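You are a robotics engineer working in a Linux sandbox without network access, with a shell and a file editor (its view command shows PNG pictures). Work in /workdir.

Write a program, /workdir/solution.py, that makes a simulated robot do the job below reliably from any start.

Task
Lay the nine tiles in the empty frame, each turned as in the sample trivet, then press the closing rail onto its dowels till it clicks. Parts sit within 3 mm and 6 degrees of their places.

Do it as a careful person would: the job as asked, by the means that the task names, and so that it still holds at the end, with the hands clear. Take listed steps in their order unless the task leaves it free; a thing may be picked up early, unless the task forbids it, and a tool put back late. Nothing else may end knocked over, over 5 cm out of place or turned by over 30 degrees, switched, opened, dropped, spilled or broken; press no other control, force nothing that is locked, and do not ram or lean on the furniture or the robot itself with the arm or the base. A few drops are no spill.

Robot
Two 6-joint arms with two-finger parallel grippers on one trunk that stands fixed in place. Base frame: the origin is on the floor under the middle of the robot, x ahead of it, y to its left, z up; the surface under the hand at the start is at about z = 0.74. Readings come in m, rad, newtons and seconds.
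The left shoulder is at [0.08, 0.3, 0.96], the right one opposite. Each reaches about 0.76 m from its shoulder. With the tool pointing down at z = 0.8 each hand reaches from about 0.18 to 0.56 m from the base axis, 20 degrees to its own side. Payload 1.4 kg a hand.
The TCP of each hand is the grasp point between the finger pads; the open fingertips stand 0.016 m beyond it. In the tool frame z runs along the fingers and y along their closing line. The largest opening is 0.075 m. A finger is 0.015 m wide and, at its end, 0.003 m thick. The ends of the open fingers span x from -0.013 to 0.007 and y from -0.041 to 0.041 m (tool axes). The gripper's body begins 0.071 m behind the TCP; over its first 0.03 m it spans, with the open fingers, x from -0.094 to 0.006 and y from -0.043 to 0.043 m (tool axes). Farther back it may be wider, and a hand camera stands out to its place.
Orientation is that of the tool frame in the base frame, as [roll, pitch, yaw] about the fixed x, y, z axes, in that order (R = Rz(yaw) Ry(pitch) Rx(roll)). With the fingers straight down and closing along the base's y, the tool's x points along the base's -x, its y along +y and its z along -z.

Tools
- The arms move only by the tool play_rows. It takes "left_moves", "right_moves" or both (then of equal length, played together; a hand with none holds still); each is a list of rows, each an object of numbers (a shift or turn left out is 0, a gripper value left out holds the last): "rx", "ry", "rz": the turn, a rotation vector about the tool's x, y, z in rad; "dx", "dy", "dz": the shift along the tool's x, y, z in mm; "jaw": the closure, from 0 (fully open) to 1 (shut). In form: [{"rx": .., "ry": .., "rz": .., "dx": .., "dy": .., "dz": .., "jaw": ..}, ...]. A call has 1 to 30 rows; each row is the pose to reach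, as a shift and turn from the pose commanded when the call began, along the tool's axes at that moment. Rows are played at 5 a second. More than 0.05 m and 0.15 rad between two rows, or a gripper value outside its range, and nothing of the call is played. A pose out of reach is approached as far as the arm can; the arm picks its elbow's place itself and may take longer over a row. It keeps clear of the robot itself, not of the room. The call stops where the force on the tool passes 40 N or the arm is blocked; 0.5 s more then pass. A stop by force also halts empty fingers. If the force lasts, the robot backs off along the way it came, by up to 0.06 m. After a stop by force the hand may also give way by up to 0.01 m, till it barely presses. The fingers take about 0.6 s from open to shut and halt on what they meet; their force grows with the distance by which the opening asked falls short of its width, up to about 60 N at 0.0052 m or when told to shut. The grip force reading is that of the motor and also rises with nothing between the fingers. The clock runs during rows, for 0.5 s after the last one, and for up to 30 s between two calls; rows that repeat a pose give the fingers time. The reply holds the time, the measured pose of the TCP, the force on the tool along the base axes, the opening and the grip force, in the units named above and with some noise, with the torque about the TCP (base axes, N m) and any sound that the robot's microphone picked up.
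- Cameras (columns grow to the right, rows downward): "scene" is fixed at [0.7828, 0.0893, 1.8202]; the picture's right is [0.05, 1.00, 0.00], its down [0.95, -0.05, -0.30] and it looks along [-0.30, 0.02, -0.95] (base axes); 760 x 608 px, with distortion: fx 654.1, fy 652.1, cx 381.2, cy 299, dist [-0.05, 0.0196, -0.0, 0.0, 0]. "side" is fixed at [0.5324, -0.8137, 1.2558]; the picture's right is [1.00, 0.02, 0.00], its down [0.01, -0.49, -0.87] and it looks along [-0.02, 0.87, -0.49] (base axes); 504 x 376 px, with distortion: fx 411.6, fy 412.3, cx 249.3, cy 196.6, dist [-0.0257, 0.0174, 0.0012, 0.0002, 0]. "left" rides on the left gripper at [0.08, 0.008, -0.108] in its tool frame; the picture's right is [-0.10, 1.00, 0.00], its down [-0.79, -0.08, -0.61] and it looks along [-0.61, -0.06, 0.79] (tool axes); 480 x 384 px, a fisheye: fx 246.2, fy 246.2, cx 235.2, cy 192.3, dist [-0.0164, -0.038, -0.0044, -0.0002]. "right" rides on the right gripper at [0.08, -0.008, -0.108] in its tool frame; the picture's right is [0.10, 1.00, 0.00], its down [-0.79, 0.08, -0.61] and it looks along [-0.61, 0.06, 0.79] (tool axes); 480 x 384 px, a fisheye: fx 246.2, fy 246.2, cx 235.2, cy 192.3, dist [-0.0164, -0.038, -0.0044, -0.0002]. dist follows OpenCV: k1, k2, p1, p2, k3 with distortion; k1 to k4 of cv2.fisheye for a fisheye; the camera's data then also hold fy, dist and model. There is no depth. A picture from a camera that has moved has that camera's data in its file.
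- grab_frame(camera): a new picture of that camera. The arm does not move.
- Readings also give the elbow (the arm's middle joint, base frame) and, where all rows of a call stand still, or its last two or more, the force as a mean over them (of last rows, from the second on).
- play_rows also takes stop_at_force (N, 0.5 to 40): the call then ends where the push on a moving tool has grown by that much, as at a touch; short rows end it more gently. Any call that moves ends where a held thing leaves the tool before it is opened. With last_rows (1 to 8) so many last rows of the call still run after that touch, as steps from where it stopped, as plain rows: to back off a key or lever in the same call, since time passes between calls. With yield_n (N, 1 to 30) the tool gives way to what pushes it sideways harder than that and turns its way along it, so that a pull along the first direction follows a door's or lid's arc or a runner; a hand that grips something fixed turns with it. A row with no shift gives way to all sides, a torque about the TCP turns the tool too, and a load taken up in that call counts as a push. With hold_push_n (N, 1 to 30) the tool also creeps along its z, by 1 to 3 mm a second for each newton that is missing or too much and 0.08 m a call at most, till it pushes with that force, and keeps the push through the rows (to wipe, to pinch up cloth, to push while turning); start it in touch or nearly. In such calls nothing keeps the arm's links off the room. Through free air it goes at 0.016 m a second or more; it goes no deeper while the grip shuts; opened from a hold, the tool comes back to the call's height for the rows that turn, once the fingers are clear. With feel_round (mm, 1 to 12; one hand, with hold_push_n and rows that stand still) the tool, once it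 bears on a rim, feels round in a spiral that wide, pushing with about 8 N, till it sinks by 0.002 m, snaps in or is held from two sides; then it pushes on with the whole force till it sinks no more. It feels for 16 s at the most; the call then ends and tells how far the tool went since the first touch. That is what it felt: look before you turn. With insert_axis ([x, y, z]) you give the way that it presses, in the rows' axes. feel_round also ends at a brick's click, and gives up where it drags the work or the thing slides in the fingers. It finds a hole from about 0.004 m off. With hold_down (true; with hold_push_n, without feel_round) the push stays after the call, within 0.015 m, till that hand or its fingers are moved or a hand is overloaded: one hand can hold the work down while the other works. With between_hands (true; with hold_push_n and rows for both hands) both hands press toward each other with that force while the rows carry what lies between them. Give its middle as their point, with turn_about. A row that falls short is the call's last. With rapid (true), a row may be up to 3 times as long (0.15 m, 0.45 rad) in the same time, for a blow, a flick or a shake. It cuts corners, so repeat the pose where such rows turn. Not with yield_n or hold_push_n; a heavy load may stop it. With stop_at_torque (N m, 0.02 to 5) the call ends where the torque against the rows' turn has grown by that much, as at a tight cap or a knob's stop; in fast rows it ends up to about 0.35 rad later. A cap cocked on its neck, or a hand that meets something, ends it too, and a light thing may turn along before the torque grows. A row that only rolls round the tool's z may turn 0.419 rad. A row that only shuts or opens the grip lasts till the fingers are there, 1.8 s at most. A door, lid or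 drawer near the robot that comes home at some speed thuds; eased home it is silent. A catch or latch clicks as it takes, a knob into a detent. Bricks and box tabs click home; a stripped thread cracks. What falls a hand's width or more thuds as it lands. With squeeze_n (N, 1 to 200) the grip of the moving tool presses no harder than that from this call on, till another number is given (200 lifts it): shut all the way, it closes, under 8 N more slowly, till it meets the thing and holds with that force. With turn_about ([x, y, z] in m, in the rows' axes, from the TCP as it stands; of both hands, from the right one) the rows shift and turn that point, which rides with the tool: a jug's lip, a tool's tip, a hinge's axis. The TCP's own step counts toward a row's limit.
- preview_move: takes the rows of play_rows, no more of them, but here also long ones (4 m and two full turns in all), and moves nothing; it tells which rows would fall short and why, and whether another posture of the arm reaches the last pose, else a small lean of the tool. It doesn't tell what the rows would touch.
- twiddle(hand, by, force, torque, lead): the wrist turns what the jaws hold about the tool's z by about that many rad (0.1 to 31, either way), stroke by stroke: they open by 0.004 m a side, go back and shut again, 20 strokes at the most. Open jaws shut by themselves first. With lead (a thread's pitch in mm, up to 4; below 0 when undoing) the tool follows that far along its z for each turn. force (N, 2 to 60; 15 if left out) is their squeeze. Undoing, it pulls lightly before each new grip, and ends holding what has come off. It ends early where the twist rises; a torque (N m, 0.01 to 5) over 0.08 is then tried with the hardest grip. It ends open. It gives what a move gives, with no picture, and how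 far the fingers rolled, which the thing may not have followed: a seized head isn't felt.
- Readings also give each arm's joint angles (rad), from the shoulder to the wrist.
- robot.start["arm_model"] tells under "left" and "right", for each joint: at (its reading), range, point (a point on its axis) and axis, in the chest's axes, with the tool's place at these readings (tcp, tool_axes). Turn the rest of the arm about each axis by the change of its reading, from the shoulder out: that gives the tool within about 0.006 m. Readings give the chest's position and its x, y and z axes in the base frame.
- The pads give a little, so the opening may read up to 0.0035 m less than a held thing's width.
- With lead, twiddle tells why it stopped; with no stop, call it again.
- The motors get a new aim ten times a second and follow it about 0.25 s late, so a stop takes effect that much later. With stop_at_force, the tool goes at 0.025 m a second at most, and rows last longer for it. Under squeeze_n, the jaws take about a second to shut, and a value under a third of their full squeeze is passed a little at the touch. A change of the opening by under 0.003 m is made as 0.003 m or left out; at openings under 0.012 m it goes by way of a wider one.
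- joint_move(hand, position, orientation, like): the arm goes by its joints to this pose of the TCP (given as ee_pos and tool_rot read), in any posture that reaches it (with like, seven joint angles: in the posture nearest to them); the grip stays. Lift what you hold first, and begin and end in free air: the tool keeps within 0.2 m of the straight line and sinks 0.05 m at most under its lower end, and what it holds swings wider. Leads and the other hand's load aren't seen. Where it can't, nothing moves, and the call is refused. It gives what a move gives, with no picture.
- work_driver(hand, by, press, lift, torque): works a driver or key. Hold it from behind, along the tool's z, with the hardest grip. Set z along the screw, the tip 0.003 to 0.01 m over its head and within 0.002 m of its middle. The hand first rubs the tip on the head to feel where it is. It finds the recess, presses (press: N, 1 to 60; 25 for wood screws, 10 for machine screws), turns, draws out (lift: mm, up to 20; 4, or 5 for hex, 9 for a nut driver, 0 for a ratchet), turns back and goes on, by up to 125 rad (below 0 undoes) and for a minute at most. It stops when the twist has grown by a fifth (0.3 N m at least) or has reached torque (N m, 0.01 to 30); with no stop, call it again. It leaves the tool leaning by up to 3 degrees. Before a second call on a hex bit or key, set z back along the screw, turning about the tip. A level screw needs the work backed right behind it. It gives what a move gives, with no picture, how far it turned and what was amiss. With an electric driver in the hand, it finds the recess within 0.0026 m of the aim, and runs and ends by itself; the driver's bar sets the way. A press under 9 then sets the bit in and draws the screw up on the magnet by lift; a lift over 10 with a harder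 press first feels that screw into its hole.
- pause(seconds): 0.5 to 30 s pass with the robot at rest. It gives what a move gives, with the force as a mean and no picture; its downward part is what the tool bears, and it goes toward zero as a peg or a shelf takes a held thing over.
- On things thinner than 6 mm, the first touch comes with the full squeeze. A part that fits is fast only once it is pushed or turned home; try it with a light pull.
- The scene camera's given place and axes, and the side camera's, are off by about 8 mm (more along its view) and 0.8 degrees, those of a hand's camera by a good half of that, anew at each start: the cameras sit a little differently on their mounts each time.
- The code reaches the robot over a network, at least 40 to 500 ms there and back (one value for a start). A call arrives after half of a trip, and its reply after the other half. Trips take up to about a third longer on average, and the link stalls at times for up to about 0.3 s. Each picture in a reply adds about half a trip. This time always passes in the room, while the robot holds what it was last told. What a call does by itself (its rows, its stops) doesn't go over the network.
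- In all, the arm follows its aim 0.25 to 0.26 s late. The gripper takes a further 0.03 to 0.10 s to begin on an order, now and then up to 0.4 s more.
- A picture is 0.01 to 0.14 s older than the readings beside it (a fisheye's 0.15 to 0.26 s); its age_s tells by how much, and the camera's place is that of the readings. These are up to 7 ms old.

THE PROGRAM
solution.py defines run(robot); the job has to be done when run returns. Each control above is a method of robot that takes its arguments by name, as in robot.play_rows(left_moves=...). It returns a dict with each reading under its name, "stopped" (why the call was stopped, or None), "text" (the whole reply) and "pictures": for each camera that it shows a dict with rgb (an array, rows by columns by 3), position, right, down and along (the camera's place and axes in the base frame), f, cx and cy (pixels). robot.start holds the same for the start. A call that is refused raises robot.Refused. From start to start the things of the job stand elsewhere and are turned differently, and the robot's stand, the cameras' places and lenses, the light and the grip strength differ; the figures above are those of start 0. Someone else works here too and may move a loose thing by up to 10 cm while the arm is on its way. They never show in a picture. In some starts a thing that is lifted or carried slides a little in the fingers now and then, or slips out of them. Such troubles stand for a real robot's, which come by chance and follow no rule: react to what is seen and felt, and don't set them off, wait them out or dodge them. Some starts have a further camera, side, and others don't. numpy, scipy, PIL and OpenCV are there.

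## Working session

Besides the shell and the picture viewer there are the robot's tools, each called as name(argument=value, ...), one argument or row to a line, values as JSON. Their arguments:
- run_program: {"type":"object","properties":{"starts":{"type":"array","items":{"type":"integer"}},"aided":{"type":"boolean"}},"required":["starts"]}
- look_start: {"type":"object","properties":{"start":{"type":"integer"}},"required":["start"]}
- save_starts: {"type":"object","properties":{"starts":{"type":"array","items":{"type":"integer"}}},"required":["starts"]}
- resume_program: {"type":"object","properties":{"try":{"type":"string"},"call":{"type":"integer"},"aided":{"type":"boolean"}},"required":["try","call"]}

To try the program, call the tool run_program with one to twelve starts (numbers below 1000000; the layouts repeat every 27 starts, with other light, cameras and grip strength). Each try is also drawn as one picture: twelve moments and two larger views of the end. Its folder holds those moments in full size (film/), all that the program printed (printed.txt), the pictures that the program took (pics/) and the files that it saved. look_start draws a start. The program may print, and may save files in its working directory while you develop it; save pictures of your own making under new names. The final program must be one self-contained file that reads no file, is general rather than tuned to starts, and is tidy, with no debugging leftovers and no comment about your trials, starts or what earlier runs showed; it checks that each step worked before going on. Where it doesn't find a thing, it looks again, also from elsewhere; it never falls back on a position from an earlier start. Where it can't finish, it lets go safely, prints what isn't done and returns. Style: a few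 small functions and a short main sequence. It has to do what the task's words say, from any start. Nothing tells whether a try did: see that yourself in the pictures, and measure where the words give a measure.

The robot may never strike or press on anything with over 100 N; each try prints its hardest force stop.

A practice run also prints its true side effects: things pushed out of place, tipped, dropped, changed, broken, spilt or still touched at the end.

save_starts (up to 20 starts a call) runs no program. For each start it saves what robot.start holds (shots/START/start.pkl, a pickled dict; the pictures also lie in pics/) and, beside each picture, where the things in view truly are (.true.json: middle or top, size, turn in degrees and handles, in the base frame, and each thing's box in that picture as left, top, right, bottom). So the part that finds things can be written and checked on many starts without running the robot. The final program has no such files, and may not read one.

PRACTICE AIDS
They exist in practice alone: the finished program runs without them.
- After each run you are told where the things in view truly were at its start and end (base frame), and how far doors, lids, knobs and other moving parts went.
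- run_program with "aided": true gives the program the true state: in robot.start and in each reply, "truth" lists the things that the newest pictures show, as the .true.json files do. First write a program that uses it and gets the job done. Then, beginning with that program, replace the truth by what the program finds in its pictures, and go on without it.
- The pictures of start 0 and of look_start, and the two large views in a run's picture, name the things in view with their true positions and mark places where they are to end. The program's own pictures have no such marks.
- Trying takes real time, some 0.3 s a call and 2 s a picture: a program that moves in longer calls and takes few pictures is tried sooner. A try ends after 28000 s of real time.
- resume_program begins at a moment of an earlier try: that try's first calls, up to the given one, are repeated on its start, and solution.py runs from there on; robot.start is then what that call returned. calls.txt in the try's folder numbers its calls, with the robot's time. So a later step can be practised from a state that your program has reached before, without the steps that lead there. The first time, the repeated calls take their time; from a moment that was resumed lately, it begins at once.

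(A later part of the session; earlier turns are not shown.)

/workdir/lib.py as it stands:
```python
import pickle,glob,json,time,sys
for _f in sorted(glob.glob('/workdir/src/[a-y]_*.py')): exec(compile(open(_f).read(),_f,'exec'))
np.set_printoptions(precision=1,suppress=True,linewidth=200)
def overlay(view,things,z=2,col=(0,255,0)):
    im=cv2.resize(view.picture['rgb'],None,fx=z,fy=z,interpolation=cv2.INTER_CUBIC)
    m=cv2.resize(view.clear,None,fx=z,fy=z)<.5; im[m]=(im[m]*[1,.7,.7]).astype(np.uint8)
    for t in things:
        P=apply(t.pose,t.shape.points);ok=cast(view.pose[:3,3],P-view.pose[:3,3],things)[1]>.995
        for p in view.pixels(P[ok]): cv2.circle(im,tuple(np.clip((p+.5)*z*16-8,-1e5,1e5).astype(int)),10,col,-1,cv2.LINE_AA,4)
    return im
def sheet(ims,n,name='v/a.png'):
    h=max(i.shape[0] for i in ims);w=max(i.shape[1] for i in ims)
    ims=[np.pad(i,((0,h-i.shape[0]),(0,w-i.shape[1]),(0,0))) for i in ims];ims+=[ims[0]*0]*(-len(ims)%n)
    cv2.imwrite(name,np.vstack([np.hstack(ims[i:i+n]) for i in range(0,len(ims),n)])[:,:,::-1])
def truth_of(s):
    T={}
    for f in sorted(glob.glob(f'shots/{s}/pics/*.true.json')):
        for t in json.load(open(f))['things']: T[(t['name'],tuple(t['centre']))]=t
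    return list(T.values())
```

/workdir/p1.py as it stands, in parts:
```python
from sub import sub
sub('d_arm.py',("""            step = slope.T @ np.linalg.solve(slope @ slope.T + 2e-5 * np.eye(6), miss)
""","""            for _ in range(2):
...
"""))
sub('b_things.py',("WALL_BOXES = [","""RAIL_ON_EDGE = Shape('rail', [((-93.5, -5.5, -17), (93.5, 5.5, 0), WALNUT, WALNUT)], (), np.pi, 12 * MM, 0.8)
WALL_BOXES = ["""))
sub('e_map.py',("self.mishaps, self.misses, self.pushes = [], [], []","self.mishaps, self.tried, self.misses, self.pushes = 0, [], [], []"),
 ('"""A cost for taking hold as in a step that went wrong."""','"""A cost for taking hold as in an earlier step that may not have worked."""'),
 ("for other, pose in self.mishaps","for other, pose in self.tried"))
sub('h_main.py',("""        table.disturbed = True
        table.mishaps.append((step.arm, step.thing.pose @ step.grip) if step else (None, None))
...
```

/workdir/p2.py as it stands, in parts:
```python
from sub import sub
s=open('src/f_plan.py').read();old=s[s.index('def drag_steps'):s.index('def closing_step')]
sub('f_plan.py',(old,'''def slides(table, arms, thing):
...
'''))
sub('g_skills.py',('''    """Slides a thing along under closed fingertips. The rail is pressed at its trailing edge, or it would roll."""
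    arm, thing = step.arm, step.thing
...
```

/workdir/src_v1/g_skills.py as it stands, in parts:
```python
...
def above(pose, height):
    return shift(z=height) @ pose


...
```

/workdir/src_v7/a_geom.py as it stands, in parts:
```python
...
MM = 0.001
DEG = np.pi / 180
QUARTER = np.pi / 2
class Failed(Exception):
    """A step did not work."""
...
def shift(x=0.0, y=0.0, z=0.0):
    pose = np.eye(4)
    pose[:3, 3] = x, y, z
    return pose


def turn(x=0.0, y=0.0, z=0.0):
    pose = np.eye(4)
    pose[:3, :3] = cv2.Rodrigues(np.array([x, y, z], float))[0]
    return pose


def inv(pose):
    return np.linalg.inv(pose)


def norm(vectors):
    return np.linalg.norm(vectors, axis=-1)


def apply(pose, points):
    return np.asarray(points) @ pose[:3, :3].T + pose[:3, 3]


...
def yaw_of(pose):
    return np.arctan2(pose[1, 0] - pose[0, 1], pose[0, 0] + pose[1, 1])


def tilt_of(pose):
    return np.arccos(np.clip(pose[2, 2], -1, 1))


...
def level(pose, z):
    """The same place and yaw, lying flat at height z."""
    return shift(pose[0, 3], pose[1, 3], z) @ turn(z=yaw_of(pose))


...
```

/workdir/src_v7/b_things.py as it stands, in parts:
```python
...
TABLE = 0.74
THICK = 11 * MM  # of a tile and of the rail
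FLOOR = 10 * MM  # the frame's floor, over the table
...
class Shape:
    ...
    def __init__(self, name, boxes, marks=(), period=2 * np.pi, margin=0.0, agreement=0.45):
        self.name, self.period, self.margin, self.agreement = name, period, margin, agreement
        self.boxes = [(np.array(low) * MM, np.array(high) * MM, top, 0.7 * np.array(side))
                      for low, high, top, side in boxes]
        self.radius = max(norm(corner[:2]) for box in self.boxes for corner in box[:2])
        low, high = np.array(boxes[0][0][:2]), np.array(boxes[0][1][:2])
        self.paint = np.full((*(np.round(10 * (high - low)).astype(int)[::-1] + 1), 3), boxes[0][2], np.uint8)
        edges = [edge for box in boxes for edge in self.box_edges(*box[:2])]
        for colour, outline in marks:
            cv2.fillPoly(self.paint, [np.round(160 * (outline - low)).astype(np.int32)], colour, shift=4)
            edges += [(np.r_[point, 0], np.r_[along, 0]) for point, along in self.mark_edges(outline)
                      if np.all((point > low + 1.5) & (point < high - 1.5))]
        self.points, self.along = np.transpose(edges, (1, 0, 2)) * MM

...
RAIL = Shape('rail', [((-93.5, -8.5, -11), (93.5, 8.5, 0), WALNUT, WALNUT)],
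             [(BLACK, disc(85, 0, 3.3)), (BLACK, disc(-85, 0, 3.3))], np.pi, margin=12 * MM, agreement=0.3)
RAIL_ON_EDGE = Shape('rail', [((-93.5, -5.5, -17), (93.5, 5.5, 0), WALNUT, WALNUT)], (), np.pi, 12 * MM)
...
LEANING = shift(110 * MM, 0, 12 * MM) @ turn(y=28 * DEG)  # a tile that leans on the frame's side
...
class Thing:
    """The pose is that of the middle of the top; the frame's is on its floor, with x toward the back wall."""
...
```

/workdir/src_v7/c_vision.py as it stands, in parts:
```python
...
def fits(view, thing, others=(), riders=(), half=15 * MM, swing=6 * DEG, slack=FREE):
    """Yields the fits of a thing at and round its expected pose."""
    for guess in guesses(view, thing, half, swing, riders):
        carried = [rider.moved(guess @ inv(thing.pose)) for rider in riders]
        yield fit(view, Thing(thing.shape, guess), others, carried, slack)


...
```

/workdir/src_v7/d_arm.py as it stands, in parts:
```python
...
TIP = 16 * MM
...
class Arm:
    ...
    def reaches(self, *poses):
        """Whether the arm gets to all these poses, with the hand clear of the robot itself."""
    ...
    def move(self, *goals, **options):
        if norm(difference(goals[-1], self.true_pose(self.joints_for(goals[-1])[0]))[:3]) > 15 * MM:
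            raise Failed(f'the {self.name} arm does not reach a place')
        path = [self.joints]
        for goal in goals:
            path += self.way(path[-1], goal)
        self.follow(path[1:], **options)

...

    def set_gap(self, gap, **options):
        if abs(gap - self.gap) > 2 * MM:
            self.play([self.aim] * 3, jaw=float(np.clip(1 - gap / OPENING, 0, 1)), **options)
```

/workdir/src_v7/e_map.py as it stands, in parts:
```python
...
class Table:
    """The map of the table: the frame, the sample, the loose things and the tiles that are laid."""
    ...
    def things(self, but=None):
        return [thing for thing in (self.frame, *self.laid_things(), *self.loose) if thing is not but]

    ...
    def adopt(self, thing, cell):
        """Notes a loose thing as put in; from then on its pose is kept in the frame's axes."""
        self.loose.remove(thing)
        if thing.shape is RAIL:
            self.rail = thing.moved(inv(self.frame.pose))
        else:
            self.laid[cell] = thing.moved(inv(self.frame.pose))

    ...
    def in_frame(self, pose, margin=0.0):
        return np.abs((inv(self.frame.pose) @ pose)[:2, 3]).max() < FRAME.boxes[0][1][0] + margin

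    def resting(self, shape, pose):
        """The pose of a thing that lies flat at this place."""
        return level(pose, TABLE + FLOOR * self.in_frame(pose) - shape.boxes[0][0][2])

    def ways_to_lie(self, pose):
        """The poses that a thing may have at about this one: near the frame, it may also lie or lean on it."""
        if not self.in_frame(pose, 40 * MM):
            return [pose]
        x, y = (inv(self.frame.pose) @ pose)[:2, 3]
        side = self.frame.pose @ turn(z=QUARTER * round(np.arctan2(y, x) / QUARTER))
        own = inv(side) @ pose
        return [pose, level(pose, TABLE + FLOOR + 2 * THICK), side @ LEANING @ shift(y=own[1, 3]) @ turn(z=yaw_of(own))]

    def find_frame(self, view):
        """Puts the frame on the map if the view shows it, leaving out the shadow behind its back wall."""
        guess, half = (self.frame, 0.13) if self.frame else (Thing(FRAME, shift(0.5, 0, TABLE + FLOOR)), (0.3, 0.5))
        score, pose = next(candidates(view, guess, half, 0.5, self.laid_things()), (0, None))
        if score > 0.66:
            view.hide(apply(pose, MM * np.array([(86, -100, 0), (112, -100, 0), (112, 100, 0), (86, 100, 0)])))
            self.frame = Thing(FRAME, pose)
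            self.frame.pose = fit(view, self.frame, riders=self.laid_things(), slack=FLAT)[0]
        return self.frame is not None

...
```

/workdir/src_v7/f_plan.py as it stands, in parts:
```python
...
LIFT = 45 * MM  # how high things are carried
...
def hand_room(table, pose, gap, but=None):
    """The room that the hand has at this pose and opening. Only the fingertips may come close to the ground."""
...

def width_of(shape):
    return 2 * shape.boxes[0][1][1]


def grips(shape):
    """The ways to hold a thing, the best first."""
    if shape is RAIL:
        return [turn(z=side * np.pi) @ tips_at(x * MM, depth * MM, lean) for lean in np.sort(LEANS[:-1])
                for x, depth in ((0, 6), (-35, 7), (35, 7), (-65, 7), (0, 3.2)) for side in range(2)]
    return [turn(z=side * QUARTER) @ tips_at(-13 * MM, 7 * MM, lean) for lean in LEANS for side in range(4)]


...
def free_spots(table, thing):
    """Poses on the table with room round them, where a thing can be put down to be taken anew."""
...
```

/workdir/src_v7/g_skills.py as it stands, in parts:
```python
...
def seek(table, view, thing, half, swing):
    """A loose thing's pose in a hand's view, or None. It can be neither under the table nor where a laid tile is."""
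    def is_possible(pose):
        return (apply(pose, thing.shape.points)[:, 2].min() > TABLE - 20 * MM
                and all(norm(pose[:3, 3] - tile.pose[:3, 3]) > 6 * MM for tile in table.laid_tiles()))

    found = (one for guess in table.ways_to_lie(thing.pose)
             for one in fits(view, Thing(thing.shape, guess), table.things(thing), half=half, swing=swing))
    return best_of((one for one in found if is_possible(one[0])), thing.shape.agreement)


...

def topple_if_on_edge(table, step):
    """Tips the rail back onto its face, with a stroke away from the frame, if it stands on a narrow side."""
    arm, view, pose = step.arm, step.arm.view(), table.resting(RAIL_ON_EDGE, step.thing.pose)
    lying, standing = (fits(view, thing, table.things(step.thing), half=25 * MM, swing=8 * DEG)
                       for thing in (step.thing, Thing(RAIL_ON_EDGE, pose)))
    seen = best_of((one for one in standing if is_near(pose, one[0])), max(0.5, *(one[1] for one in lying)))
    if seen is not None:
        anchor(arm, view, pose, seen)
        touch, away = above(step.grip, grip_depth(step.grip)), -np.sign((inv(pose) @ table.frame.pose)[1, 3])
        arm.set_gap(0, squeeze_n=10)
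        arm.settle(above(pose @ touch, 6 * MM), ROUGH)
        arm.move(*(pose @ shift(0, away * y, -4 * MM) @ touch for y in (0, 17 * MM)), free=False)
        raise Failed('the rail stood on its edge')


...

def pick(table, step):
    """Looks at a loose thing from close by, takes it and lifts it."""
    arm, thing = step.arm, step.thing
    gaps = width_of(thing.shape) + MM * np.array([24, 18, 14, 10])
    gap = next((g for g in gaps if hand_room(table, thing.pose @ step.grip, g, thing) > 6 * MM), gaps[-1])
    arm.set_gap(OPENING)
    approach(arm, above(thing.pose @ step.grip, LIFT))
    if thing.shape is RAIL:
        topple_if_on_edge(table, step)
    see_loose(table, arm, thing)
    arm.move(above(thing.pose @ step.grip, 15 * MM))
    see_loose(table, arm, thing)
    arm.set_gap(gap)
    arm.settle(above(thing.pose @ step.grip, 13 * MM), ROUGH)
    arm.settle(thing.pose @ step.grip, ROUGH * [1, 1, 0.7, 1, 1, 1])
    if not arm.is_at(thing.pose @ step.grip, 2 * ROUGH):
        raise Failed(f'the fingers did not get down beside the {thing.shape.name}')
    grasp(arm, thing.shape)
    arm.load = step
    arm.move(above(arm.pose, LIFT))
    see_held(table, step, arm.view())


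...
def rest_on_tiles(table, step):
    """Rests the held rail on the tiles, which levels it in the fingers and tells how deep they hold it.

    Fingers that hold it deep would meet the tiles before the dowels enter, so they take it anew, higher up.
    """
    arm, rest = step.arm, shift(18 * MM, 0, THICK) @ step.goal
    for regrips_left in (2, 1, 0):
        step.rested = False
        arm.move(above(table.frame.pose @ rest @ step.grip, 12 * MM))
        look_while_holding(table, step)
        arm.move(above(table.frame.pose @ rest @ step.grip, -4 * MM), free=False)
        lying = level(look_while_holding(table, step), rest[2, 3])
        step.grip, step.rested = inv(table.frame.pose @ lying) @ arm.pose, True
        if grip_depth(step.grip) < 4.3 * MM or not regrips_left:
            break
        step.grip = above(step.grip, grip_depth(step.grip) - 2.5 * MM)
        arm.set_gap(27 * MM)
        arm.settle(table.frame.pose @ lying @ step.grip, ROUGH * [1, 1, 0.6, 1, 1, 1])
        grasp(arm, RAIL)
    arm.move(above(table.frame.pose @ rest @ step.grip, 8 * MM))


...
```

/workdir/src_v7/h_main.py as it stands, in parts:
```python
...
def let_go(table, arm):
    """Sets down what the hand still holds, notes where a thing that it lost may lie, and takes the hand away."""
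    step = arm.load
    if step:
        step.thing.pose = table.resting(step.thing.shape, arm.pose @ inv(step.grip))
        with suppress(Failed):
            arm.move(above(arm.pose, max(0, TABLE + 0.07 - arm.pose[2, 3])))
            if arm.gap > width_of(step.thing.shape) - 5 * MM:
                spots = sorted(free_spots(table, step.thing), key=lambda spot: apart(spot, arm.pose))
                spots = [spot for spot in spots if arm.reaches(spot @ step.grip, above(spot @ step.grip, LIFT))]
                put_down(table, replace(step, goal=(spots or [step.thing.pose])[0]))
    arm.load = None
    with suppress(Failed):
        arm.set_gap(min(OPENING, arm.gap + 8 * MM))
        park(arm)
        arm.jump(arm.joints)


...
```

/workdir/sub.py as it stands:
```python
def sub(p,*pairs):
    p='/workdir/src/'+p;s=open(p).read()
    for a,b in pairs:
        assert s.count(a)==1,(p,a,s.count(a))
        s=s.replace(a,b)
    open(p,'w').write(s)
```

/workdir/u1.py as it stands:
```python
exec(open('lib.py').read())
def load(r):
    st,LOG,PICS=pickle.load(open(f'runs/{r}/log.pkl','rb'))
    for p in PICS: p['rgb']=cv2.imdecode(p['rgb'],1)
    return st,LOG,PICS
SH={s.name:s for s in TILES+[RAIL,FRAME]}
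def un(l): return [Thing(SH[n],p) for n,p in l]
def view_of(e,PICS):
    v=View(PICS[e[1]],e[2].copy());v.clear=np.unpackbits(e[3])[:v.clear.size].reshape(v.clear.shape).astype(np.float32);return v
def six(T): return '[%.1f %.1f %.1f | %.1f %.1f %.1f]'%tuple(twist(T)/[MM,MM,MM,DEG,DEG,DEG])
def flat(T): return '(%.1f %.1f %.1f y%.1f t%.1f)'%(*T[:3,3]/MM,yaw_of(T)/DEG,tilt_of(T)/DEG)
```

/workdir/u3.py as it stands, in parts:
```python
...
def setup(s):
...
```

```bash
cd /workdir && cat > t40.py <<'E'
exec(open('u1.py').read())
r=sys.argv[1];a,b=map(float,sys.argv[2:4])
st,LOG,PICS=pickle.load(open(f'runs/{r}/log.pkl','rb'))
t=0
for e in LOG:
    if e[0]=='call':
        t=e[3]['t']
        if a<=t<=b:
            d=e[3];out=[]
            for h in sys.argv[4:]:
                T=shift(*d[h+'_ee_pos']);T[:3,:3]=Rotation.from_euler('xyz',d[h+'_tool_rot']).as_matrix()
                out+=[h,apply(T,[0,0,TIP])/MM,'tilt %.0f'%(180-tilt_of(T)/DEG),np.array(d[h+'_wrist_force']),'gap %.0f'%(d[h+'_finger_gap']/MM)]
            print(e[1],'%.1f'%t,e[2],*out)
    elif e[0]=='anchor' and a<=t<=b: print('  anchor',e[1],apply(e[3],[0,0,TIP])/MM)
    elif e[0]=='truth' and a<=t<=b: print('  truth',[(x['centre'],x.get('yaw'),x.get('tilt')) for x in e[2] if 'rail' in x['name']])
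print([ (p['n'],round(p['t'])) for p in PICS if a<=p['t']<=b])
E
python3 t40.py 025_start56 1110 1180 right; python3 t40.py 025_start98 1284 1335 right
```

```text
607 1112.3 play_rows right [351.2 -53.5 810. ] tilt 2 [-1.7 -1.8  2.3] gap 75
  truth [([0.363, -0.079, 0.748], -93.0, 90)]
  anchor right [351.5 -73.7 809.7]
609 1119.4 play_rows right [366.1 -83.3 790.7] tilt 26 [-0.2  0.   1.4] gap 75
  truth [([0.363, -0.079, 0.748], -93.0, 90)]
  anchor right [ 361.8 -106.5  797.2]
611 1125.6 play_rows right [365.6 -83.3 789.8] tilt 26 [0.1 0.7 1.9] gap 0
612 1128.4 play_rows right [364.3 -80.7 760.5] tilt 2 [-3.2 -2.   0.9] gap 0
613 1130.4 play_rows right [353.3 -78.  758. ] tilt 1 [3.4 2.3 2.4] gap 0
614 1131.8 play_rows right [352.6 -77.3 757.8] tilt 1 [1.8 1.4 0.4] gap 8
615 1138.1 play_rows right [ 235.8 -409.1  953.7] tilt 1 [-0.7  0.6 -0.5] gap 8
616 1138.9 joint_move right [ 236.  -409.   953.7] tilt 1 [ 0.4 -0.6  0.5] gap 8
617 1140.3 play_rows right [ 235.9 -409.   953.7] tilt 1 [-0.1  0.  -0.2] gap 8
618 1141.1 joint_move right [ 235.9 -409.   953.7] tilt 1 [0.6 0.2 0.4] gap 8
  truth [([0.364, -0.079, 0.748], -93.0, 90)]
620 1143.9 play_rows right [ 236.  -408.9  953.7] tilt 2 [-0.4 -0.5  0.4] gap 75
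621 1149.8 play_rows right [353.7 -48.9 809. ] tilt 2 [1.5 0.8 0.8] gap 75
  truth [([0.364, -0.079, 0.748], -93.0, 90)]
  anchor right [353.6 -68.5 809.3]
623 1157.1 play_rows right [364.6 -82.  791.6] tilt 29 [0.6 0.2 2.8] gap 75
624 1157.9 play_rows right [364.5 -82.1 791.6] tilt 29 [-0.3  0.7  1.4] gap 75
  truth [([0.364, -0.079, 0.748], -93.0, 90)]
  anchor right [ 359.1 -106.4  798.3]
626 1163.9 play_rows right [364.1 -82.7 788.9] tilt 29 [-1.6 -0.3 -0.6] gap 0
627 1166.9 play_rows right [365.  -79.9 760. ] tilt 10 [-2.  -2.   0.2] gap 0
628 1168.9 play_rows right [358.  -77.2 757.9] tilt 11 [3.  1.1 2.1] gap 0
629 1170.3 play_rows right [357.2 -76.9 757.8] tilt 11 [3.2 1.2 1.7] gap 8
630 1176.8 play_rows right [ 237.7 -407.6  954.9] tilt 2 [-1.6  0.6 -0.7] gap 8
631 1177.6 joint_move right [ 237.8 -407.9  954.9] tilt 2 [0.3 0.1 0.5] gap 8
632 1178.4 joint_move right [ 237.7 -407.8  954.9] tilt 2 [ 0.7 -0.3  0.6] gap 8
  truth [([0.364, -0.079, 0.748], -93.0, 90)]
[(173, 1112), (174, 1119), (175, 1141), (176, 1150), (177, 1158), (178, 1178)]
696 1285.3 play_rows right [ 230.8 -463.9  948.7] tilt 5 [ 0.5  0.5 -0.2] gap 8
697 1286.3 play_rows right [ 230.8 -463.9  948.7] tilt 5 [ 0.9  0.4 -0.4] gap 8
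  truth [([0.368, -0.091, 0.748], -77.0, 90)]
  anchor left [352.2 -56.7 808.3]
699 1296.0 play_rows right [ 230.8 -464.   948.8] tilt 5 [ 0.7 -0.1  0.7] gap 8
700 1297.0 play_rows right [ 230.9 -464.   948.8] tilt 5 [ 0.1 -0.6 -1. ] gap 8
701 1298.6 play_rows right [ 230.8 -464.2  948.8] tilt 5 [ 0.4 -0.4  0.6] gap 75
702 1305.2 play_rows right [ 381.3 -140.   806.9] tilt 33 [ 0.1 -1.   2.4] gap 75
703 1306.2 play_rows right [ 381.1 -139.5  800.7] tilt 33 [-0.9 -0.4  1.9] gap 75
  truth [([0.368, -0.091, 0.748], -77.0, 90)]
  anchor right [ 382.5 -145.1  790.4]
705 1312.0 play_rows right [ 380.9 -139.6  800.4] tilt 33 [-0.3 -1.   1.7] gap 0
706 1315.1 play_rows right [ 382.  -136.4  763.9] tilt 6 [-2.8 -2.4  0.6] gap 0
707 1316.3 play_rows right [ 385.  -135.6  768.2] tilt 6 [ 1.7  2.  -1.8] gap 0
708 1317.5 play_rows right [ 382.9 -136.   764.6] tilt 6 [-1.9 -2.   1.1] gap 0
709 1319.5 play_rows right [ 377.5 -135.3  762.7] tilt 8 [2.7 1.5 1.1] gap 0
710 1320.8 play_rows right [ 376.4 -136.   762.2] tilt 8 [ 2.7  2.  -0.3] gap 8
711 1327.5 play_rows right [ 235.4 -455.4  946.3] tilt 6 [-1.9  2.4 -3. ] gap 8
712 1329.1 play_rows right [ 229.8 -462.9  949.9] tilt 6 [ 0.1 -1.5  0.5] gap 8
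713 1329.9 joint_move right [ 229.8 -462.6  949.6] tilt 6 [ 0.3 -0.4 -1.3] gap 8
714 1330.7 joint_move right [ 229.8 -462.6  949.7] tilt 6 [-0.6 -0.2  0.2] gap 8
  truth [([0.368, -0.091, 0.748], -77.0, 90)]
[(195, 1286), (196, 1306), (197, 1331)]
```

```bash
cd /workdir && cat > t41.py <<'E'
exec(open('u1.py').read())
for r in sys.argv[1:]:
    st,LOG,PICS=pickle.load(open(f'runs/{r}/log.pkl','rb'));tr=None;fr=None
    for e in LOG:
        if e[0]=='truth': tr=next((x for x in e[2] if 'rail' in x['name']),tr)
        if e[0]=='locate' and e[4][0][0]=='rail' and abs(e[7]-.012)>1e-6:
            p=PICS[e[1]]
            if p['rgb'].ndim!=3 or p['rgb'].shape[2]!=3: p['rgb']=cv2.imdecode(p['rgb'],1)
            v=view_of(e,PICS);O=un(e[5]);q=e[4][0][1]
            t=Table();t.frame=O[0]
            print(r[4:],e[1],tr['centre'][2],'tilt',tr.get('tilt'),end=' ')
            for sh,Q in ((RAIL,t.ways_to_lie(q)),(RAIL_ON_EDGE,[t.resting(RAIL_ON_EDGE,q)])):
                best=max((f[::-1] for g in Q for f in fits(v,Thing(sh,g),O,half=e[7],swing=e[8])),key=lambda x:x[0])
                print('%.2f'%best[0],flat(best[1]),end='   ')
            print(flush=True)
E
(timeout 550 python3 t41.py 025_start56 025_start84 025_start107 025_start72 025_start91 025_start101 > /tmp/o1 2>&1 & timeout 550 python3 t41.py 025_start98 025_start86 025_start87 025_start94 025_start100 025_start103 > /tmp/o2 2>&1; wait); cat /tmp/o1 /tmp/o2
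```

```text
start56 168 0.745 tilt 0 0.62 (254.8 -234.5 754.1 y-45.7 t3.9)   0.44 (247.9 -231.8 754.8 y-45.6 t0.1)   
start56 169 0.745 tilt 0 0.71 (252.6 -232.0 750.4 y-45.8 t0.7)   0.44 (249.5 -232.8 750.5 y-45.9 t0.5)   
start56 172 0.748 tilt 90 0.37 (361.9 -103.4 753.7 y87.5 t28.3)   0.75 (364.1 -101.4 755.7 y87.2 t1.6)   
start56 179 0.748 tilt 90 0.38 (361.9 -102.1 754.5 y87.4 t28.3)   0.70 (364.7 -100.5 756.4 y86.7 t1.9)   
start56 183 0.748 tilt 90 0.39 (362.6 -102.1 753.7 y87.4 t28.5)   0.68 (365.4 -101.7 755.8 y87.5 t1.8)   
start56 187 0.748 tilt 90 0.39 (358.2 -93.2 773.9 y87.8 t2.1)   0.68 (365.5 -101.4 755.8 y87.3 t1.5)   
start56 196 0.748 tilt 90 0.48 (360.3 -93.5 758.2 y87.8 t0.5)   0.40 (357.1 -95.2 756.6 y87.8 t0.1)   
start56 197 0.748 tilt 90 0.43 (361.9 -69.6 771.4 y87.3 t28.6)   0.40 (358.0 -90.1 758.2 y88.0 t0.1)   
start56 202 0.748 tilt 90 0.37 (363.7 -102.8 752.9 y87.3 t27.3)   0.69 (365.9 -101.0 755.3 y87.1 t1.5)   
start56 205 0.748 tilt 90 0.45 (361.3 -85.8 775.3 y85.8 t25.8)   0.41 (357.3 -94.1 757.1 y87.9 t0.2)   
start56 206 0.748 tilt 90 0.43 (359.8 -73.2 770.1 y87.0 t28.6)   0.48 (355.6 -94.2 755.9 y87.8 t0.4)   
start56 208 0.748 tilt 90 0.38 (357.5 -91.6 774.5 y87.1 t0.8)   0.68 (365.9 -101.4 756.1 y87.3 t1.7)   
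start56 211 0.748 tilt 90 0.51 (361.3 -83.7 774.5 y86.2 t25.0)   0.40 (357.7 -90.9 759.0 y87.8 t0.2)   
start56 212 0.748 tilt 90 0.41 (358.5 -65.6 777.9 y88.1 t1.3)   0.67 (357.2 -95.4 759.5 y87.9 t1.6)   
start56 216 0.748 tilt 90 0.41 (368.2 -86.6 753.3 y87.2 t8.1)   0.58 (365.2 -92.7 764.6 y88.0 t13.1)   
start56 217 0.748 tilt 90 0.38 (368.8 -90.5 784.8 y86.8 t0.4)   0.51 (364.1 -99.0 759.4 y86.9 t0.9)   
start84 157 0.745 tilt 0 0.88 (469.9 -216.9 751.8 y-24.5 t2.1)   0.64 (473.1 -221.6 746.3 y-24.6 t1.3)   
start84 158 0.745 tilt 0 0.86 (467.8 -214.2 750.8 y-24.8 t0.2)   0.66 (471.7 -219.0 750.5 y-24.6 t2.4)   
start84 161 0.745 tilt 0 0.90 (372.9 -168.9 750.0 y-89.6 t2.5)   0.72 (374.9 -163.4 750.6 y-92.8 t9.6)   
start84 163 0.745 tilt 0 0.86 (370.9 -170.4 753.7 y-89.9 t2.8)   0.62 (367.9 -163.6 757.7 y-90.0 t1.1)   
start84 164 0.745 tilt 0 0.83 (371.9 -169.7 749.1 y-89.9 t1.9)   0.61 (370.1 -135.4 777.7 y-89.9 t7.5)   
start84 169 0.745 tilt 0 0.66 (258.5 -8.9 752.1 y-90.7 t2.2)   0.19 (264.0 -7.0 751.4 y-91.9 t0.6)   
start84 170 0.745 tilt 0 0.68 (265.1 -5.4 750.3 y-90.5 t0.8)   0.44 (262.7 1.6 755.2 y-90.5 t0.7)   
start84 185 0.758 tilt 0 0.77 (399.8 -54.8 762.6 y89.8 t0.8)   0.00 (399.5 -55.1 767.0 y89.8 t0.0)   
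start84 186 0.757 tilt 0 0.49 (399.8 -55.3 761.1 y90.0 t0.6)   0.00 (399.8 -55.1 767.0 y89.9 t0.0)   
start107 173 0.745 tilt 0 0.85 (312.5 -316.9 755.0 y75.7 t3.9)   0.40 (313.1 -325.4 758.4 y75.5 t2.1)   
start107 174 0.745 tilt 0 0.81 (312.6 -317.4 750.7 y76.2 t0.3)   0.64 (306.4 -343.7 777.9 y77.0 t9.9)   
start107 177 0.745 tilt 0 0.76 (384.4 -103.4 750.7 y90.5 t1.9)   0.56 (384.5 -102.4 750.7 y90.0 t0.1)   
start107 178 0.745 tilt 0 0.93 (376.8 -103.5 743.8 y91.6 t5.4)   0.74 (379.4 -104.3 752.4 y89.3 t4.4)   
start107 179 0.745 tilt 0 0.76 (379.9 -104.0 749.3 y89.3 t1.3)   0.95 (372.5 -103.0 743.7 y92.2 t4.1)   
start107 183 0.745 tilt 0 0.78 (322.5 -90.4 754.5 y-75.2 t3.1)   0.51 (318.0 -84.8 756.6 y-75.2 t0.4)   
start107 184 0.745 tilt 0 0.83 (323.7 -88.6 751.3 y-75.7 t0.8)   0.63 (319.5 -83.0 754.3 y-75.7 t1.0)   
start107 191 0.758 tilt 0 0.80 (405.5 -98.6 762.7 y90.5 t0.2)   0.00 (405.7 -98.0 767.0 y90.5 t0.0)   
start107 192 0.757 tilt 0 0.49 (405.9 -98.1 761.2 y90.3 t0.6)   0.00 (405.6 -98.0 767.0 y90.2 t0.0)   
start72 166 0.745 tilt 0 0.87 (415.3 -188.6 753.4 y92.4 t3.0)   0.42 (419.6 -201.5 760.4 y93.2 t1.4)   
start72 167 0.745 tilt 0 0.81 (416.9 -191.4 749.4 y92.2 t0.2)   0.77 (418.7 -223.5 779.4 y93.3 t12.0)   
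start72 170 0.767 tilt 0 0.96 (426.3 53.8 771.1 y93.1 t2.3)   1.00 (432.2 57.0 768.6 y90.4 t0.1)   
start72 172 0.767 tilt 0 0.64 (425.1 37.2 772.5 y90.1 t3.3)   0.40 (428.3 36.6 777.2 y90.3 t1.7)   
start72 173 0.767 tilt 0 0.50 (434.8 30.5 764.5 y90.2 t0.4)   0.22 (432.2 32.7 766.4 y90.1 t0.9)   
start72 178 0.745 tilt 0 0.81 (246.3 10.8 758.8 y-91.4 t3.6)   0.39 (249.6 14.4 757.0 y-91.0 t0.2)   
start72 179 0.745 tilt 0 0.67 (247.8 16.1 750.1 y-90.5 t0.7)   0.21 (252.8 15.0 750.3 y-91.7 t0.9)   
start72 187 0.758 tilt 0 0.85 (385.2 64.4 762.5 y89.7 t1.0)   0.00 (385.2 64.5 767.0 y89.8 t0.0)   
start72 188 0.757 tilt 0 0.57 (385.7 64.1 761.2 y89.8 t0.4)   0.00 (385.4 64.4 767.0 y89.7 t0.0)   
start91 188 0.745 tilt 0 0.88 (412.0 -289.0 753.0 y-14.8 t3.1)   0.49 (415.7 -293.4 745.8 y-14.8 t1.4)   
start91 189 0.745 tilt 0 0.86 (411.0 -285.6 750.5 y-14.7 t0.7)   0.53 (409.2 -288.1 753.4 y-14.7 t1.3)   
start91 194 0.745 tilt 0 0.75 (347.7 -174.0 755.3 y-77.7 t3.6)   0.51 (344.5 -173.9 750.8 y-77.7 t0.6)   
start91 195 0.745 tilt 0 0.72 (348.5 -171.8 750.2 y-77.7 t0.4)   0.51 (344.6 -167.4 752.9 y-77.7 t0.6)   
start91 202 0.758 tilt 0 0.73 (412.2 -146.1 762.3 y92.4 t1.1)   0.00 (412.1 -145.2 767.0 y92.0 t0.0)   
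start91 203 0.757 tilt 0 0.49 (412.4 -145.3 761.2 y92.2 t0.4)   0.00 (412.2 -145.2 767.0 y92.1 t0.0)   
start101 167 0.745 tilt 0 0.72 (559.3 -185.9 753.9 y91.0 t2.3)   0.65 (557.5 -180.2 769.1 y90.9 t6.5)   
start101 168 0.745 tilt 0 0.78 (563.4 -188.7 753.9 y90.3 t1.9)   0.72 (560.7 -187.5 754.1 y90.6 t3.6)   
start101 172 0.745 tilt 0 0.72 (557.3 -187.1 749.1 y-88.0 t6.0)   0.34 (562.7 -207.1 755.2 y-87.1 t0.3)   
start101 173 0.745 tilt 0 0.68 (561.5 -188.8 749.5 y-90.6 t2.0)   0.35 (567.5 -187.1 750.1 y-91.4 t1.6)   
start101 176 0.745 tilt 0 0.81 (369.5 44.2 750.7 y-87.7 t3.7)   0.64 (371.3 47.8 750.6 y-89.9 t4.6)   
start101 177 0.745 tilt 0 0.80 (366.8 38.9 748.9 y-88.6 t4.2)   0.63 (365.6 39.2 752.4 y-87.3 t5.6)   
start101 178 0.745 tilt 0 0.90 (372.4 41.9 753.7 y-87.5 t1.8)   0.67 (371.7 42.3 757.3 y-86.1 t4.7)   
start101 182 0.745 tilt 0 0.66 (297.3 61.3 755.5 y75.7 t3.1)   0.27 (293.9 63.2 749.6 y75.9 t1.7)   
start101 183 0.745 tilt 0 0.56 (298.6 62.9 750.6 y76.1 t0.3)   0.24 (306.2 75.7 760.6 y75.3 t0.4)   
start101 196 0.758 tilt 0 0.77 (391.0 56.4 762.4 y89.8 t0.2)   0.00 (391.2 56.2 767.0 y89.8 t0.0)   
start101 197 0.757 tilt 0 0.58 (391.4 53.9 761.2 y90.9 t2.3)   0.00 (391.1 56.2 767.0 y89.9 t0.0)   
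start98 186 0.745 tilt 0 0.77 (668.9 -291.2 749.8 y51.6 t1.2)   0.53 (667.5 -288.2 752.7 y51.7 t3.1)   
start98 187 0.745 tilt 0 0.78 (668.3 -290.2 751.4 y51.6 t0.8)   0.55 (667.2 -287.0 753.7 y51.8 t1.2)   
start98 191 0.745 tilt 0 0.81 (577.3 -276.4 748.3 y49.6 t1.1)   0.36 (573.9 -276.7 752.2 y49.8 t3.9)   
start98 192 0.745 tilt 0 0.86 (583.3 -279.7 751.1 y49.4 t0.6)   0.57 (568.2 -298.1 775.9 y50.5 t8.9)   
start98 195 0.748 tilt 90 0.44 (366.5 -77.7 752.3 y-77.7 t27.3)   0.82 (368.4 -78.7 756.5 y-76.8 t2.7)   
start98 198 0.748 tilt 90 0.44 (366.8 -77.6 751.5 y-77.8 t27.6)   0.78 (368.4 -78.6 756.3 y-77.0 t2.8)   
start98 201 0.748 tilt 90 0.41 (366.3 -78.1 752.8 y-77.7 t27.3)   0.79 (368.6 -78.8 756.5 y-76.9 t2.3)   
start98 204 0.748 tilt 90 0.43 (366.5 -77.6 752.2 y-77.7 t27.4)   0.80 (368.4 -78.8 756.4 y-76.9 t2.6)   
start98 207 0.748 tilt 90 0.42 (366.8 -78.2 752.4 y-77.7 t27.3)   0.79 (368.6 -78.9 756.7 y-76.9 t2.5)   
start98 210 0.748 tilt 90 0.44 (367.3 -77.8 752.2 y-77.9 t27.4)   0.81 (369.3 -78.8 756.3 y-77.1 t2.8)   
start98 213 0.748 tilt 90 0.42 (367.9 -77.6 751.6 y-77.9 t27.5)   0.77 (369.8 -78.7 756.0 y-77.1 t2.6)   
start98 216 0.748 tilt 90 0.40 (368.1 -78.1 752.0 y-77.8 t27.3)   0.78 (369.9 -78.7 756.5 y-76.9 t2.7)   
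start98 219 0.748 tilt 90 0.40 (367.8 -77.6 752.6 y-77.9 t27.1)   0.81 (369.9 -78.8 756.6 y-77.0 t2.8)   
start98 222 0.748 tilt 90 0.40 (368.5 -77.9 752.2 y-77.7 t27.3)   0.79 (370.2 -78.8 756.9 y-76.7 t2.9)   
start86 182 0.745 tilt 0 0.78 (371.2 -376.7 754.5 y73.1 t3.9)   0.39 (366.9 -379.9 753.6 y72.8 t1.1)   
start86 183 0.745 tilt 0 0.78 (370.5 -373.1 751.0 y73.3 t0.3)   0.38 (369.1 -367.2 750.2 y73.5 t1.6)   
start86 186 0.767 tilt 11 0.97 (449.0 -167.1 763.6 y95.1 t6.0)   0.84 (445.4 -162.3 771.0 y95.2 t4.3)   
start86 188 0.767 tilt 11 0.72 (442.4 -163.7 770.4 y96.5 t2.1)   0.59 (439.1 -161.6 766.5 y96.4 t0.4)   
start86 189 0.767 tilt 11 0.67 (442.4 -163.4 773.5 y95.7 t0.7)   0.51 (438.3 -150.8 776.9 y95.5 t5.7)   
start86 194 0.745 tilt 0 0.90 (300.3 -1.9 756.2 y0.8 t3.9)   0.86 (270.8 -1.6 785.0 y1.1 t12.1)   
start86 195 0.745 tilt 0 0.85 (302.1 -6.1 750.4 y0.3 t0.8)   0.73 (331.5 -6.5 796.8 y0.2 t0.3)   
start86 202 0.758 tilt 0 0.74 (436.5 -96.5 762.5 y90.0 t0.9)   0.00 (436.4 -96.5 767.0 y90.2 t0.0)   
start86 203 0.757 tilt 0 0.50 (436.7 -96.6 761.1 y90.1 t0.3)   0.00 (436.4 -96.5 767.0 y90.0 t0.0)   
start87 192 0.745 tilt 0 0.94 (451.8 -277.8 751.6 y21.4 t2.4)   0.22 (452.0 -278.7 750.1 y24.0 t1.1)   
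start87 193 0.745 tilt 0 0.88 (449.0 -276.3 751.1 y21.8 t0.7)   0.59 (458.9 -274.6 795.5 y21.6 t2.3)   
start87 196 0.767 tilt 0 0.89 (400.2 -106.7 767.9 y89.7 t1.0)   1.00 (397.8 -102.9 773.3 y89.7 t0.4)   
start87 198 0.767 tilt 0 0.74 (394.4 -101.4 771.3 y89.5 t0.4)   0.52 (391.4 -99.1 770.3 y89.6 t1.0)   
start87 199 0.767 tilt 0 0.52 (400.0 -104.8 766.7 y89.2 t2.6)   0.21 (401.1 -104.6 770.8 y86.9 t0.5)   
start87 204 0.745 tilt 0 0.93 (349.1 -253.2 753.1 y0.1 t2.5)   0.55 (348.9 -256.3 750.7 y0.1 t0.9)   
start87 205 0.745 tilt 0 0.89 (347.2 -251.7 749.7 y0.6 t0.4)   0.53 (348.2 -254.6 753.3 y0.4 t2.1)   
start87 214 0.758 tilt 0 0.82 (379.6 -49.9 763.0 y89.1 t1.1)   0.00 (379.7 -50.4 767.0 y89.4 t0.0)   
start87 215 0.757 tilt 0 0.50 (380.1 -50.9 761.0 y89.6 t0.4)   0.00 (379.8 -50.4 767.0 y89.4 t0.0)   
start94 171 0.745 tilt 0 0.86 (295.6 -352.7 753.2 y48.7 t3.8)   0.49 (318.9 -326.1 794.0 y48.8 t7.9)   
start94 172 0.745 tilt 0 0.81 (297.0 -347.4 751.4 y49.1 t0.3)   0.61 (312.6 -330.6 788.8 y49.1 t5.6)   
start94 175 0.767 tilt 0 1.00 (432.2 -99.7 769.5 y95.7 t2.4)   0.95 (432.2 -93.0 771.2 y98.1 t0.1)   
start94 177 0.767 tilt 0 0.68 (429.6 -101.3 774.3 y97.9 t1.1)   0.22 (432.9 -89.5 773.9 y103.8 t1.0)   
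start94 178 0.767 tilt 0 0.61 (434.3 -92.7 766.9 y98.1 t0.3)   0.47 (438.5 -105.8 811.9 y97.7 t2.2)   
start94 183 0.745 tilt 0 0.69 (257.1 51.1 757.9 y-90.0 t2.7)   0.48 (253.9 50.6 754.7 y-90.2 t0.3)   
start94 184 0.745 tilt 0 0.74 (262.3 47.1 749.8 y-90.3 t0.3)   0.56 (262.4 24.9 778.8 y-88.9 t12.0)   
start94 193 0.758 tilt 0 0.85 (382.8 -42.8 762.6 y90.2 t0.5)   0.00 (382.6 -42.3 767.0 y89.9 t0.0)   
start94 194 0.757 tilt 0 0.49 (382.9 -42.4 761.1 y89.8 t0.6)   0.00 (382.8 -42.3 767.0 y89.9 t0.0)   
start100 174 0.745 tilt 0 0.77 (491.0 -415.6 747.6 y-83.0 t1.0)   0.70 (488.1 -415.8 751.2 y-83.0 t1.4)   
start100 175 0.745 tilt 0 0.84 (492.0 -407.9 754.3 y-83.0 t1.8)   0.67 (488.2 -399.4 758.1 y-83.1 t1.0)   
start100 180 0.745 tilt 180 0.73 (415.5 -114.2 749.8 y-84.5 t0.7)   0.58 (412.5 -114.0 750.1 y-84.5 t0.8)   
start100 181 0.745 tilt 180 0.75 (418.8 -110.2 752.7 y-84.4 t1.0)   0.69 (416.2 -110.5 753.8 y-84.4 t1.8)   
start100 191 0.758 tilt 180 0.69 (458.5 -63.0 762.7 y91.1 t0.7)   0.00 (458.6 -62.0 767.0 y90.6 t0.0)   
start100 192 0.758 tilt 180 0.78 (458.0 -63.7 762.5 y91.2 t2.0)   0.00 (458.6 -62.0 767.0 y90.7 t0.0)   
start100 193 0.757 tilt 180 0.48 (458.7 -62.1 761.0 y90.6 t0.5)   0.00 (458.2 -62.1 767.0 y90.5 t0.0)   
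start103 182 0.745 tilt 0 0.77 (303.9 -245.3 747.9 y52.2 t3.4)   0.51 (298.1 -248.1 749.6 y52.0 t1.4)   
start103 183 0.745 tilt 0 0.71 (304.6 -243.7 749.9 y51.5 t1.2)   0.49 (300.7 -244.6 753.3 y51.6 t0.4)   
start103 188 0.745 tilt 180 0.59 (349.5 39.1 755.8 y79.2 t17.0)   0.39 (346.0 40.3 746.8 y80.1 t1.2)   
start103 189 0.745 tilt 180 0.47 (349.0 38.1 756.4 y80.4 t14.8)   0.46 (347.5 39.6 752.4 y80.2 t0.9)   
start103 201 0.758 tilt 180 0.86 (402.2 68.3 762.3 y89.7 t0.7)   0.00 (402.4 68.2 767.0 y89.7 t0.0)   
start103 202 0.757 tilt 180 0.48 (402.6 67.9 760.8 y89.7 t0.6)   0.00 (402.4 68.2 767.0 y89.8 t0.0)   
```

```bash
cd /workdir && cat mkres.py; grep -h "   grip" runs/025_start*/printed.txt | awk '{for(i=1;i<=NF;i++) if($i=="gap") print int($(i+1)*2)/2}' | sort -n | uniq -c; for s in 56 98; do grep -A12 "INJECT" runs/025_start$s/printed.txt | tail -13 | grep STATE; done; ls x*.py; cat x3.py
```

```text
import sys,pickle,base64,subprocess
run,call,body=sys.argv[1:4]
blob=pickle.load(open(f'runs/{run}/states.pkl','rb'))[int(call)]
subprocess.run('./build.sh solution.py src/z_dev.py',shell=True)
open('solution.py','a').write(f"\nimport base64\nBLOB=base64.b64decode({base64.b64encode(blob)!r})\n"+open(body).read())
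     14 15.5
     90 16
     22 48.5
    699 49
 1101 STATE at call 602
 1278 STATE at call 694
 1331 STATE at call 714
x1.py
x2.py
x3.py
x4.py
def true_rail(tag):
    for t in TRUTH[0] or []:
        if 'rail' in t['name']: say('TRUE',tag,t['centre'],t['yaw'])
def fresh(robot,table,arms,tag):
    for n,view in enumerate(views(robot,arms)):
        table.find_frame(view);table.find_loose(view,n>0);true_rail(tag)
        r=[t for t in table.loose if t.shape is RAIL]
        if r: say('FOUND in view',n,flat(r[0].pose));return r[0]
def roll(table,arms,rail):
    s=min(first_steps(table,arms,[rail],None,True),key=lambda o:o[0])[1];arm=s.arm
    arm.set_gap(0,squeeze_n=10);g=above(s.grip,grip_depth(s.grip))
    approach(arm,above(rail.pose@g,.03));see_loose(table,arm,rail)
    y=np.sign(apply(inv(rail.pose),arm.base)[1])
    g=shift(y=y*.005)@g
    arm.settle(above(rail.pose@g,.005),ROUGH)
    arm.move(above(rail.pose@g,-.007),above(rail.pose@shift(y=y*.03)@g,-.007),free=False);arm.move(above(arm.pose,LIFT))
def _run(robot):
    arms,table=[Arm(robot,name) for name in ('right','left')],Table()
    get_ready(robot,table,arms)
    def attempt(f):
        try: f()
        except Failed as e:
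            say('FAILED',e)
            for a in arms: let_go(table,a)
    rail=fresh(robot,table,arms,'start')
    o=drag_steps(table,arms,rail)
    if o and rail.pose[0,3]>.55:
        s=min(o,key=lambda o:o[0])[1];say('DRAG',s.arm.name,flat(rail.pose),flat(s.goal),'lean %.0f'%(180-tilt_of(s.grip)/DEG))
        attempt(lambda:drag(table,s));rail=fresh(robot,table,arms,'after planned drag')
    attempt(lambda:roll(table,arms,rail))
    for i in range(4):
        rail=fresh(robot,table,arms,'before pick')
        s=min(first_steps(table,arms,[rail],None,True),key=lambda o:o[0])[1];say('PICK',s.arm.name,flat(rail.pose),six(s.grip))
        done=[]
        attempt(lambda:(put_down(table,s),done.append(1)))
        if done: break
        table.tried.append((s.arm,s.thing.pose@s.grip))
    fresh(robot,table,arms,'end')
def run(robot):
    try: _run(Spy(robot))
    except Exception: traceback.print_exc()
    finally: pickle.dump((robot.start,LOG,PICS),open('log.pkl','wb'))
```

```bash
cd /workdir && cat > /tmp/e4.py <<'E'
import sys,re; sys.path.insert(0,'/workdir')
from sub import sub
g=open('src/g_skills.py').read()
old=g[g.index('def topple_if_on_edge'):g.index('def pick(')]
sub('g_skills.py',(old,'''def tip_over(table, step):
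    """Lays a rail that is held on its edge on its face: leans it past its balance on a free spot and draws off."""
    arm = step.arm
    for spot, lean in itertools.product(free_spots(table, step.thing), (50 * DEG, -50 * DEG)):
        tool = above(spot, 5 * MM) @ turn(x=lean) @ step.grip
        clear = tool @ shift(z=-LIFT)
        if arm.reaches(tool, above(tool, LIFT), clear) and hand_room(table, tool, 20 * MM, step.thing) > 0:
            arm.move(above(arm.pose, LIFT), above(tool, LIFT), tool)
            arm.set_gap(24 * MM)
            arm.move(clear)
            step.thing.pose = spot
            return


def grasp(table, step):
    """Shuts the fingers, and tells from their opening whether they have the thing."""
    step.arm.set_gap(0, squeeze_n=30)
    if step.thing.shape is RAIL and step.arm.holds(RAIL_ON_EDGE):
        tip_over(table, step)
        raise Failed('the rail stood on its edge')
    if not step.arm.holds(step.thing.shape):
        raise Failed(f'the fingers did not close on the {step.thing.shape.name}')


'''),
("""    if thing.shape is RAIL:
        topple_if_on_edge(table, step)
""",""),
("    grasp(arm, thing.shape)\n","    grasp(table, step)\n"),
("        grasp(arm, RAIL)\n","        grasp(table, step)\n"),
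("""    found = (one for guess in table.ways_to_lie(thing.pose)
             for one in fits(view, Thing(thing.shape, guess), table.things(thing), half=half, swing=swing))
""","""    found = (one for way in table.ways_to_lie(thing)
             for one in fits(view, way, table.things(thing), half=half, swing=swing))
"""))
e=open('src/e_map.py').read()
old=e[e.index('    def ways_to_lie'):e.index('    def find_frame')]
sub('e_map.py',(old,'''    def ways_to_lie(self, thing):
        """How a thing may lie at about its place: the rail also on its edge; by the frame, also on or against it."""
        ways = [thing]
        if thing.shape is RAIL:
            ways.append(Thing(RAIL_ON_EDGE, self.resting(RAIL_ON_EDGE, thing.pose)))
        if self.in_frame(thing.pose, 40 * MM):
            x, y = (inv(self.frame.pose) @ thing.pose)[:2, 3]
            side = self.frame.pose @ turn(z=QUARTER * round(np.arctan2(y, x) / QUARTER))
            own = inv(side) @ thing.pose
            ways.append(Thing(thing.shape, level(thing.pose, TABLE + FLOOR + 2 * THICK)))
            ways.append(Thing(thing.shape, side @ LEANING @ shift(y=own[1, 3]) @ turn(z=yaw_of(own))))
        return ways

'''))
sub('d_arm.py',("""    def set_gap(self""","""    def holds(self, shape):
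        \"\"\"Whether the opening is that of fingers shut on this shape; their pads give a little.\"\"\"
        return -4 * MM < self.gap - shape.width < 2 * MM

    def set_gap(self"""))
sub('b_things.py',("""        self.radius = max(norm(corner[:2]) for box in self.boxes for corner in box[:2])
""","""        self.radius = max(norm(corner[:2]) for box in self.boxes for corner in box[:2])
        self.width = 2 * self.boxes[0][1][1]
"""))
sub('f_plan.py',("""def width_of(shape):
    return 2 * shape.boxes[0][1][1]


""",""))
sub('h_main.py',("if arm.gap > width_of(step.thing.shape) - 5 * MM:","if arm.holds(step.thing.shape):"))
for f in ['src/f_plan.py','src/g_skills.py','src/h_main.py','x4.py']:
    s=open(f).read();s=re.sub(r'width_of\(([a-z_.A-Z]+)\)',r'\1.width',s);open(f,'w').write(s)
E
python3 /tmp/e4.py; grep -n "width" src/[e-h]*.py x4.py
cat > t42.py <<'E'
exec(open('u3.py').read().split("if __name__")[0])
for s in range(0,27,3):
    st,arms,tb=setup(s);rail=next(t for t in tb.loose if t.shape is RAIL)
    for arm in arms:
      out=[]
      for g in grips(RAIL)[::5]:
        o=[(i,l) for (i,spot),l in itertools.product(enumerate(free_spots(tb,rail)),(50,-50)) for tool in [above(spot,5*MM)@turn(x=l*DEG)@g] if arm.reaches(tool,above(tool,LIFT),tool@shift(z=-LIFT)) and hand_room(tb,tool,20*MM,rail)>0]
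        out.append(len(o))
      print(s,arm.name,len(free_spots(tb,rail)),out)
E
timeout 500 python3 t42.py
```

```text
src/f_plan.py:108:        space = hand_room(table, tool, thing.shape.width + 10 * MM, thing) if near else 0
src/g_skills.py:204:    gaps = thing.shape.width + MM * np.array([24, 18, 14, 10])
src/g_skills.py:226:    step.arm.set_gap(step.thing.shape.width + play)
x4.py:11:    arm.set_gap(step.thing.shape.width+12*MM);arm.set_gap(0)
0 right 12 [1, 3, 0, 1, 0, 0, 1, 1, 2, 2]
0 left 12 [1, 3, 0, 1, 0, 0, 2, 2, 2, 2]
3 right 8 [2, 3, 2, 3, 3, 2, 3, 3, 3, 3]
3 left 8 [0, 2, 0, 2, 1, 0, 2, 1, 2, 1]
6 right 4 [2, 1, 2, 2, 2, 2, 2, 2, 2, 2]
6 left 4 [0, 0, 1, 0, 1, 1, 2, 1, 2, 2]
9 right 12 [3, 5, 3, 3, 1, 3, 2, 3, 2, 2]
9 left 12 [4, 5, 3, 3, 0, 3, 1, 3, 1, 1]
12 right 8 [0, 3, 0, 1, 0, 0, 0, 0, 0, 1]
12 left 8 [0, 3, 0, 2, 0, 0, 0, 0, 0, 0]
15 right 8 [0, 2, 0, 0, 0, 0, 1, 0, 2, 2]
15 left 8 [0, 2, 0, 0, 0, 0, 2, 2, 2, 2]
18 right 12 [2, 4, 2, 2, 2, 2, 2, 3, 2, 4]
18 left 12 [1, 4, 1, 1, 2, 1, 3, 4, 3, 4]
21 right 12 [2, 4, 2, 2, 2, 2, 3, 3, 2, 4]
21 left 12 [0, 3, 1, 0, 1, 1, 3, 3, 3, 3]
24 right 12 [2, 4, 0, 3, 0, 0, 1, 1, 1, 1]
24 left 12 [2, 4, 0, 3, 0, 0, 1, 1, 1, 1]
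```

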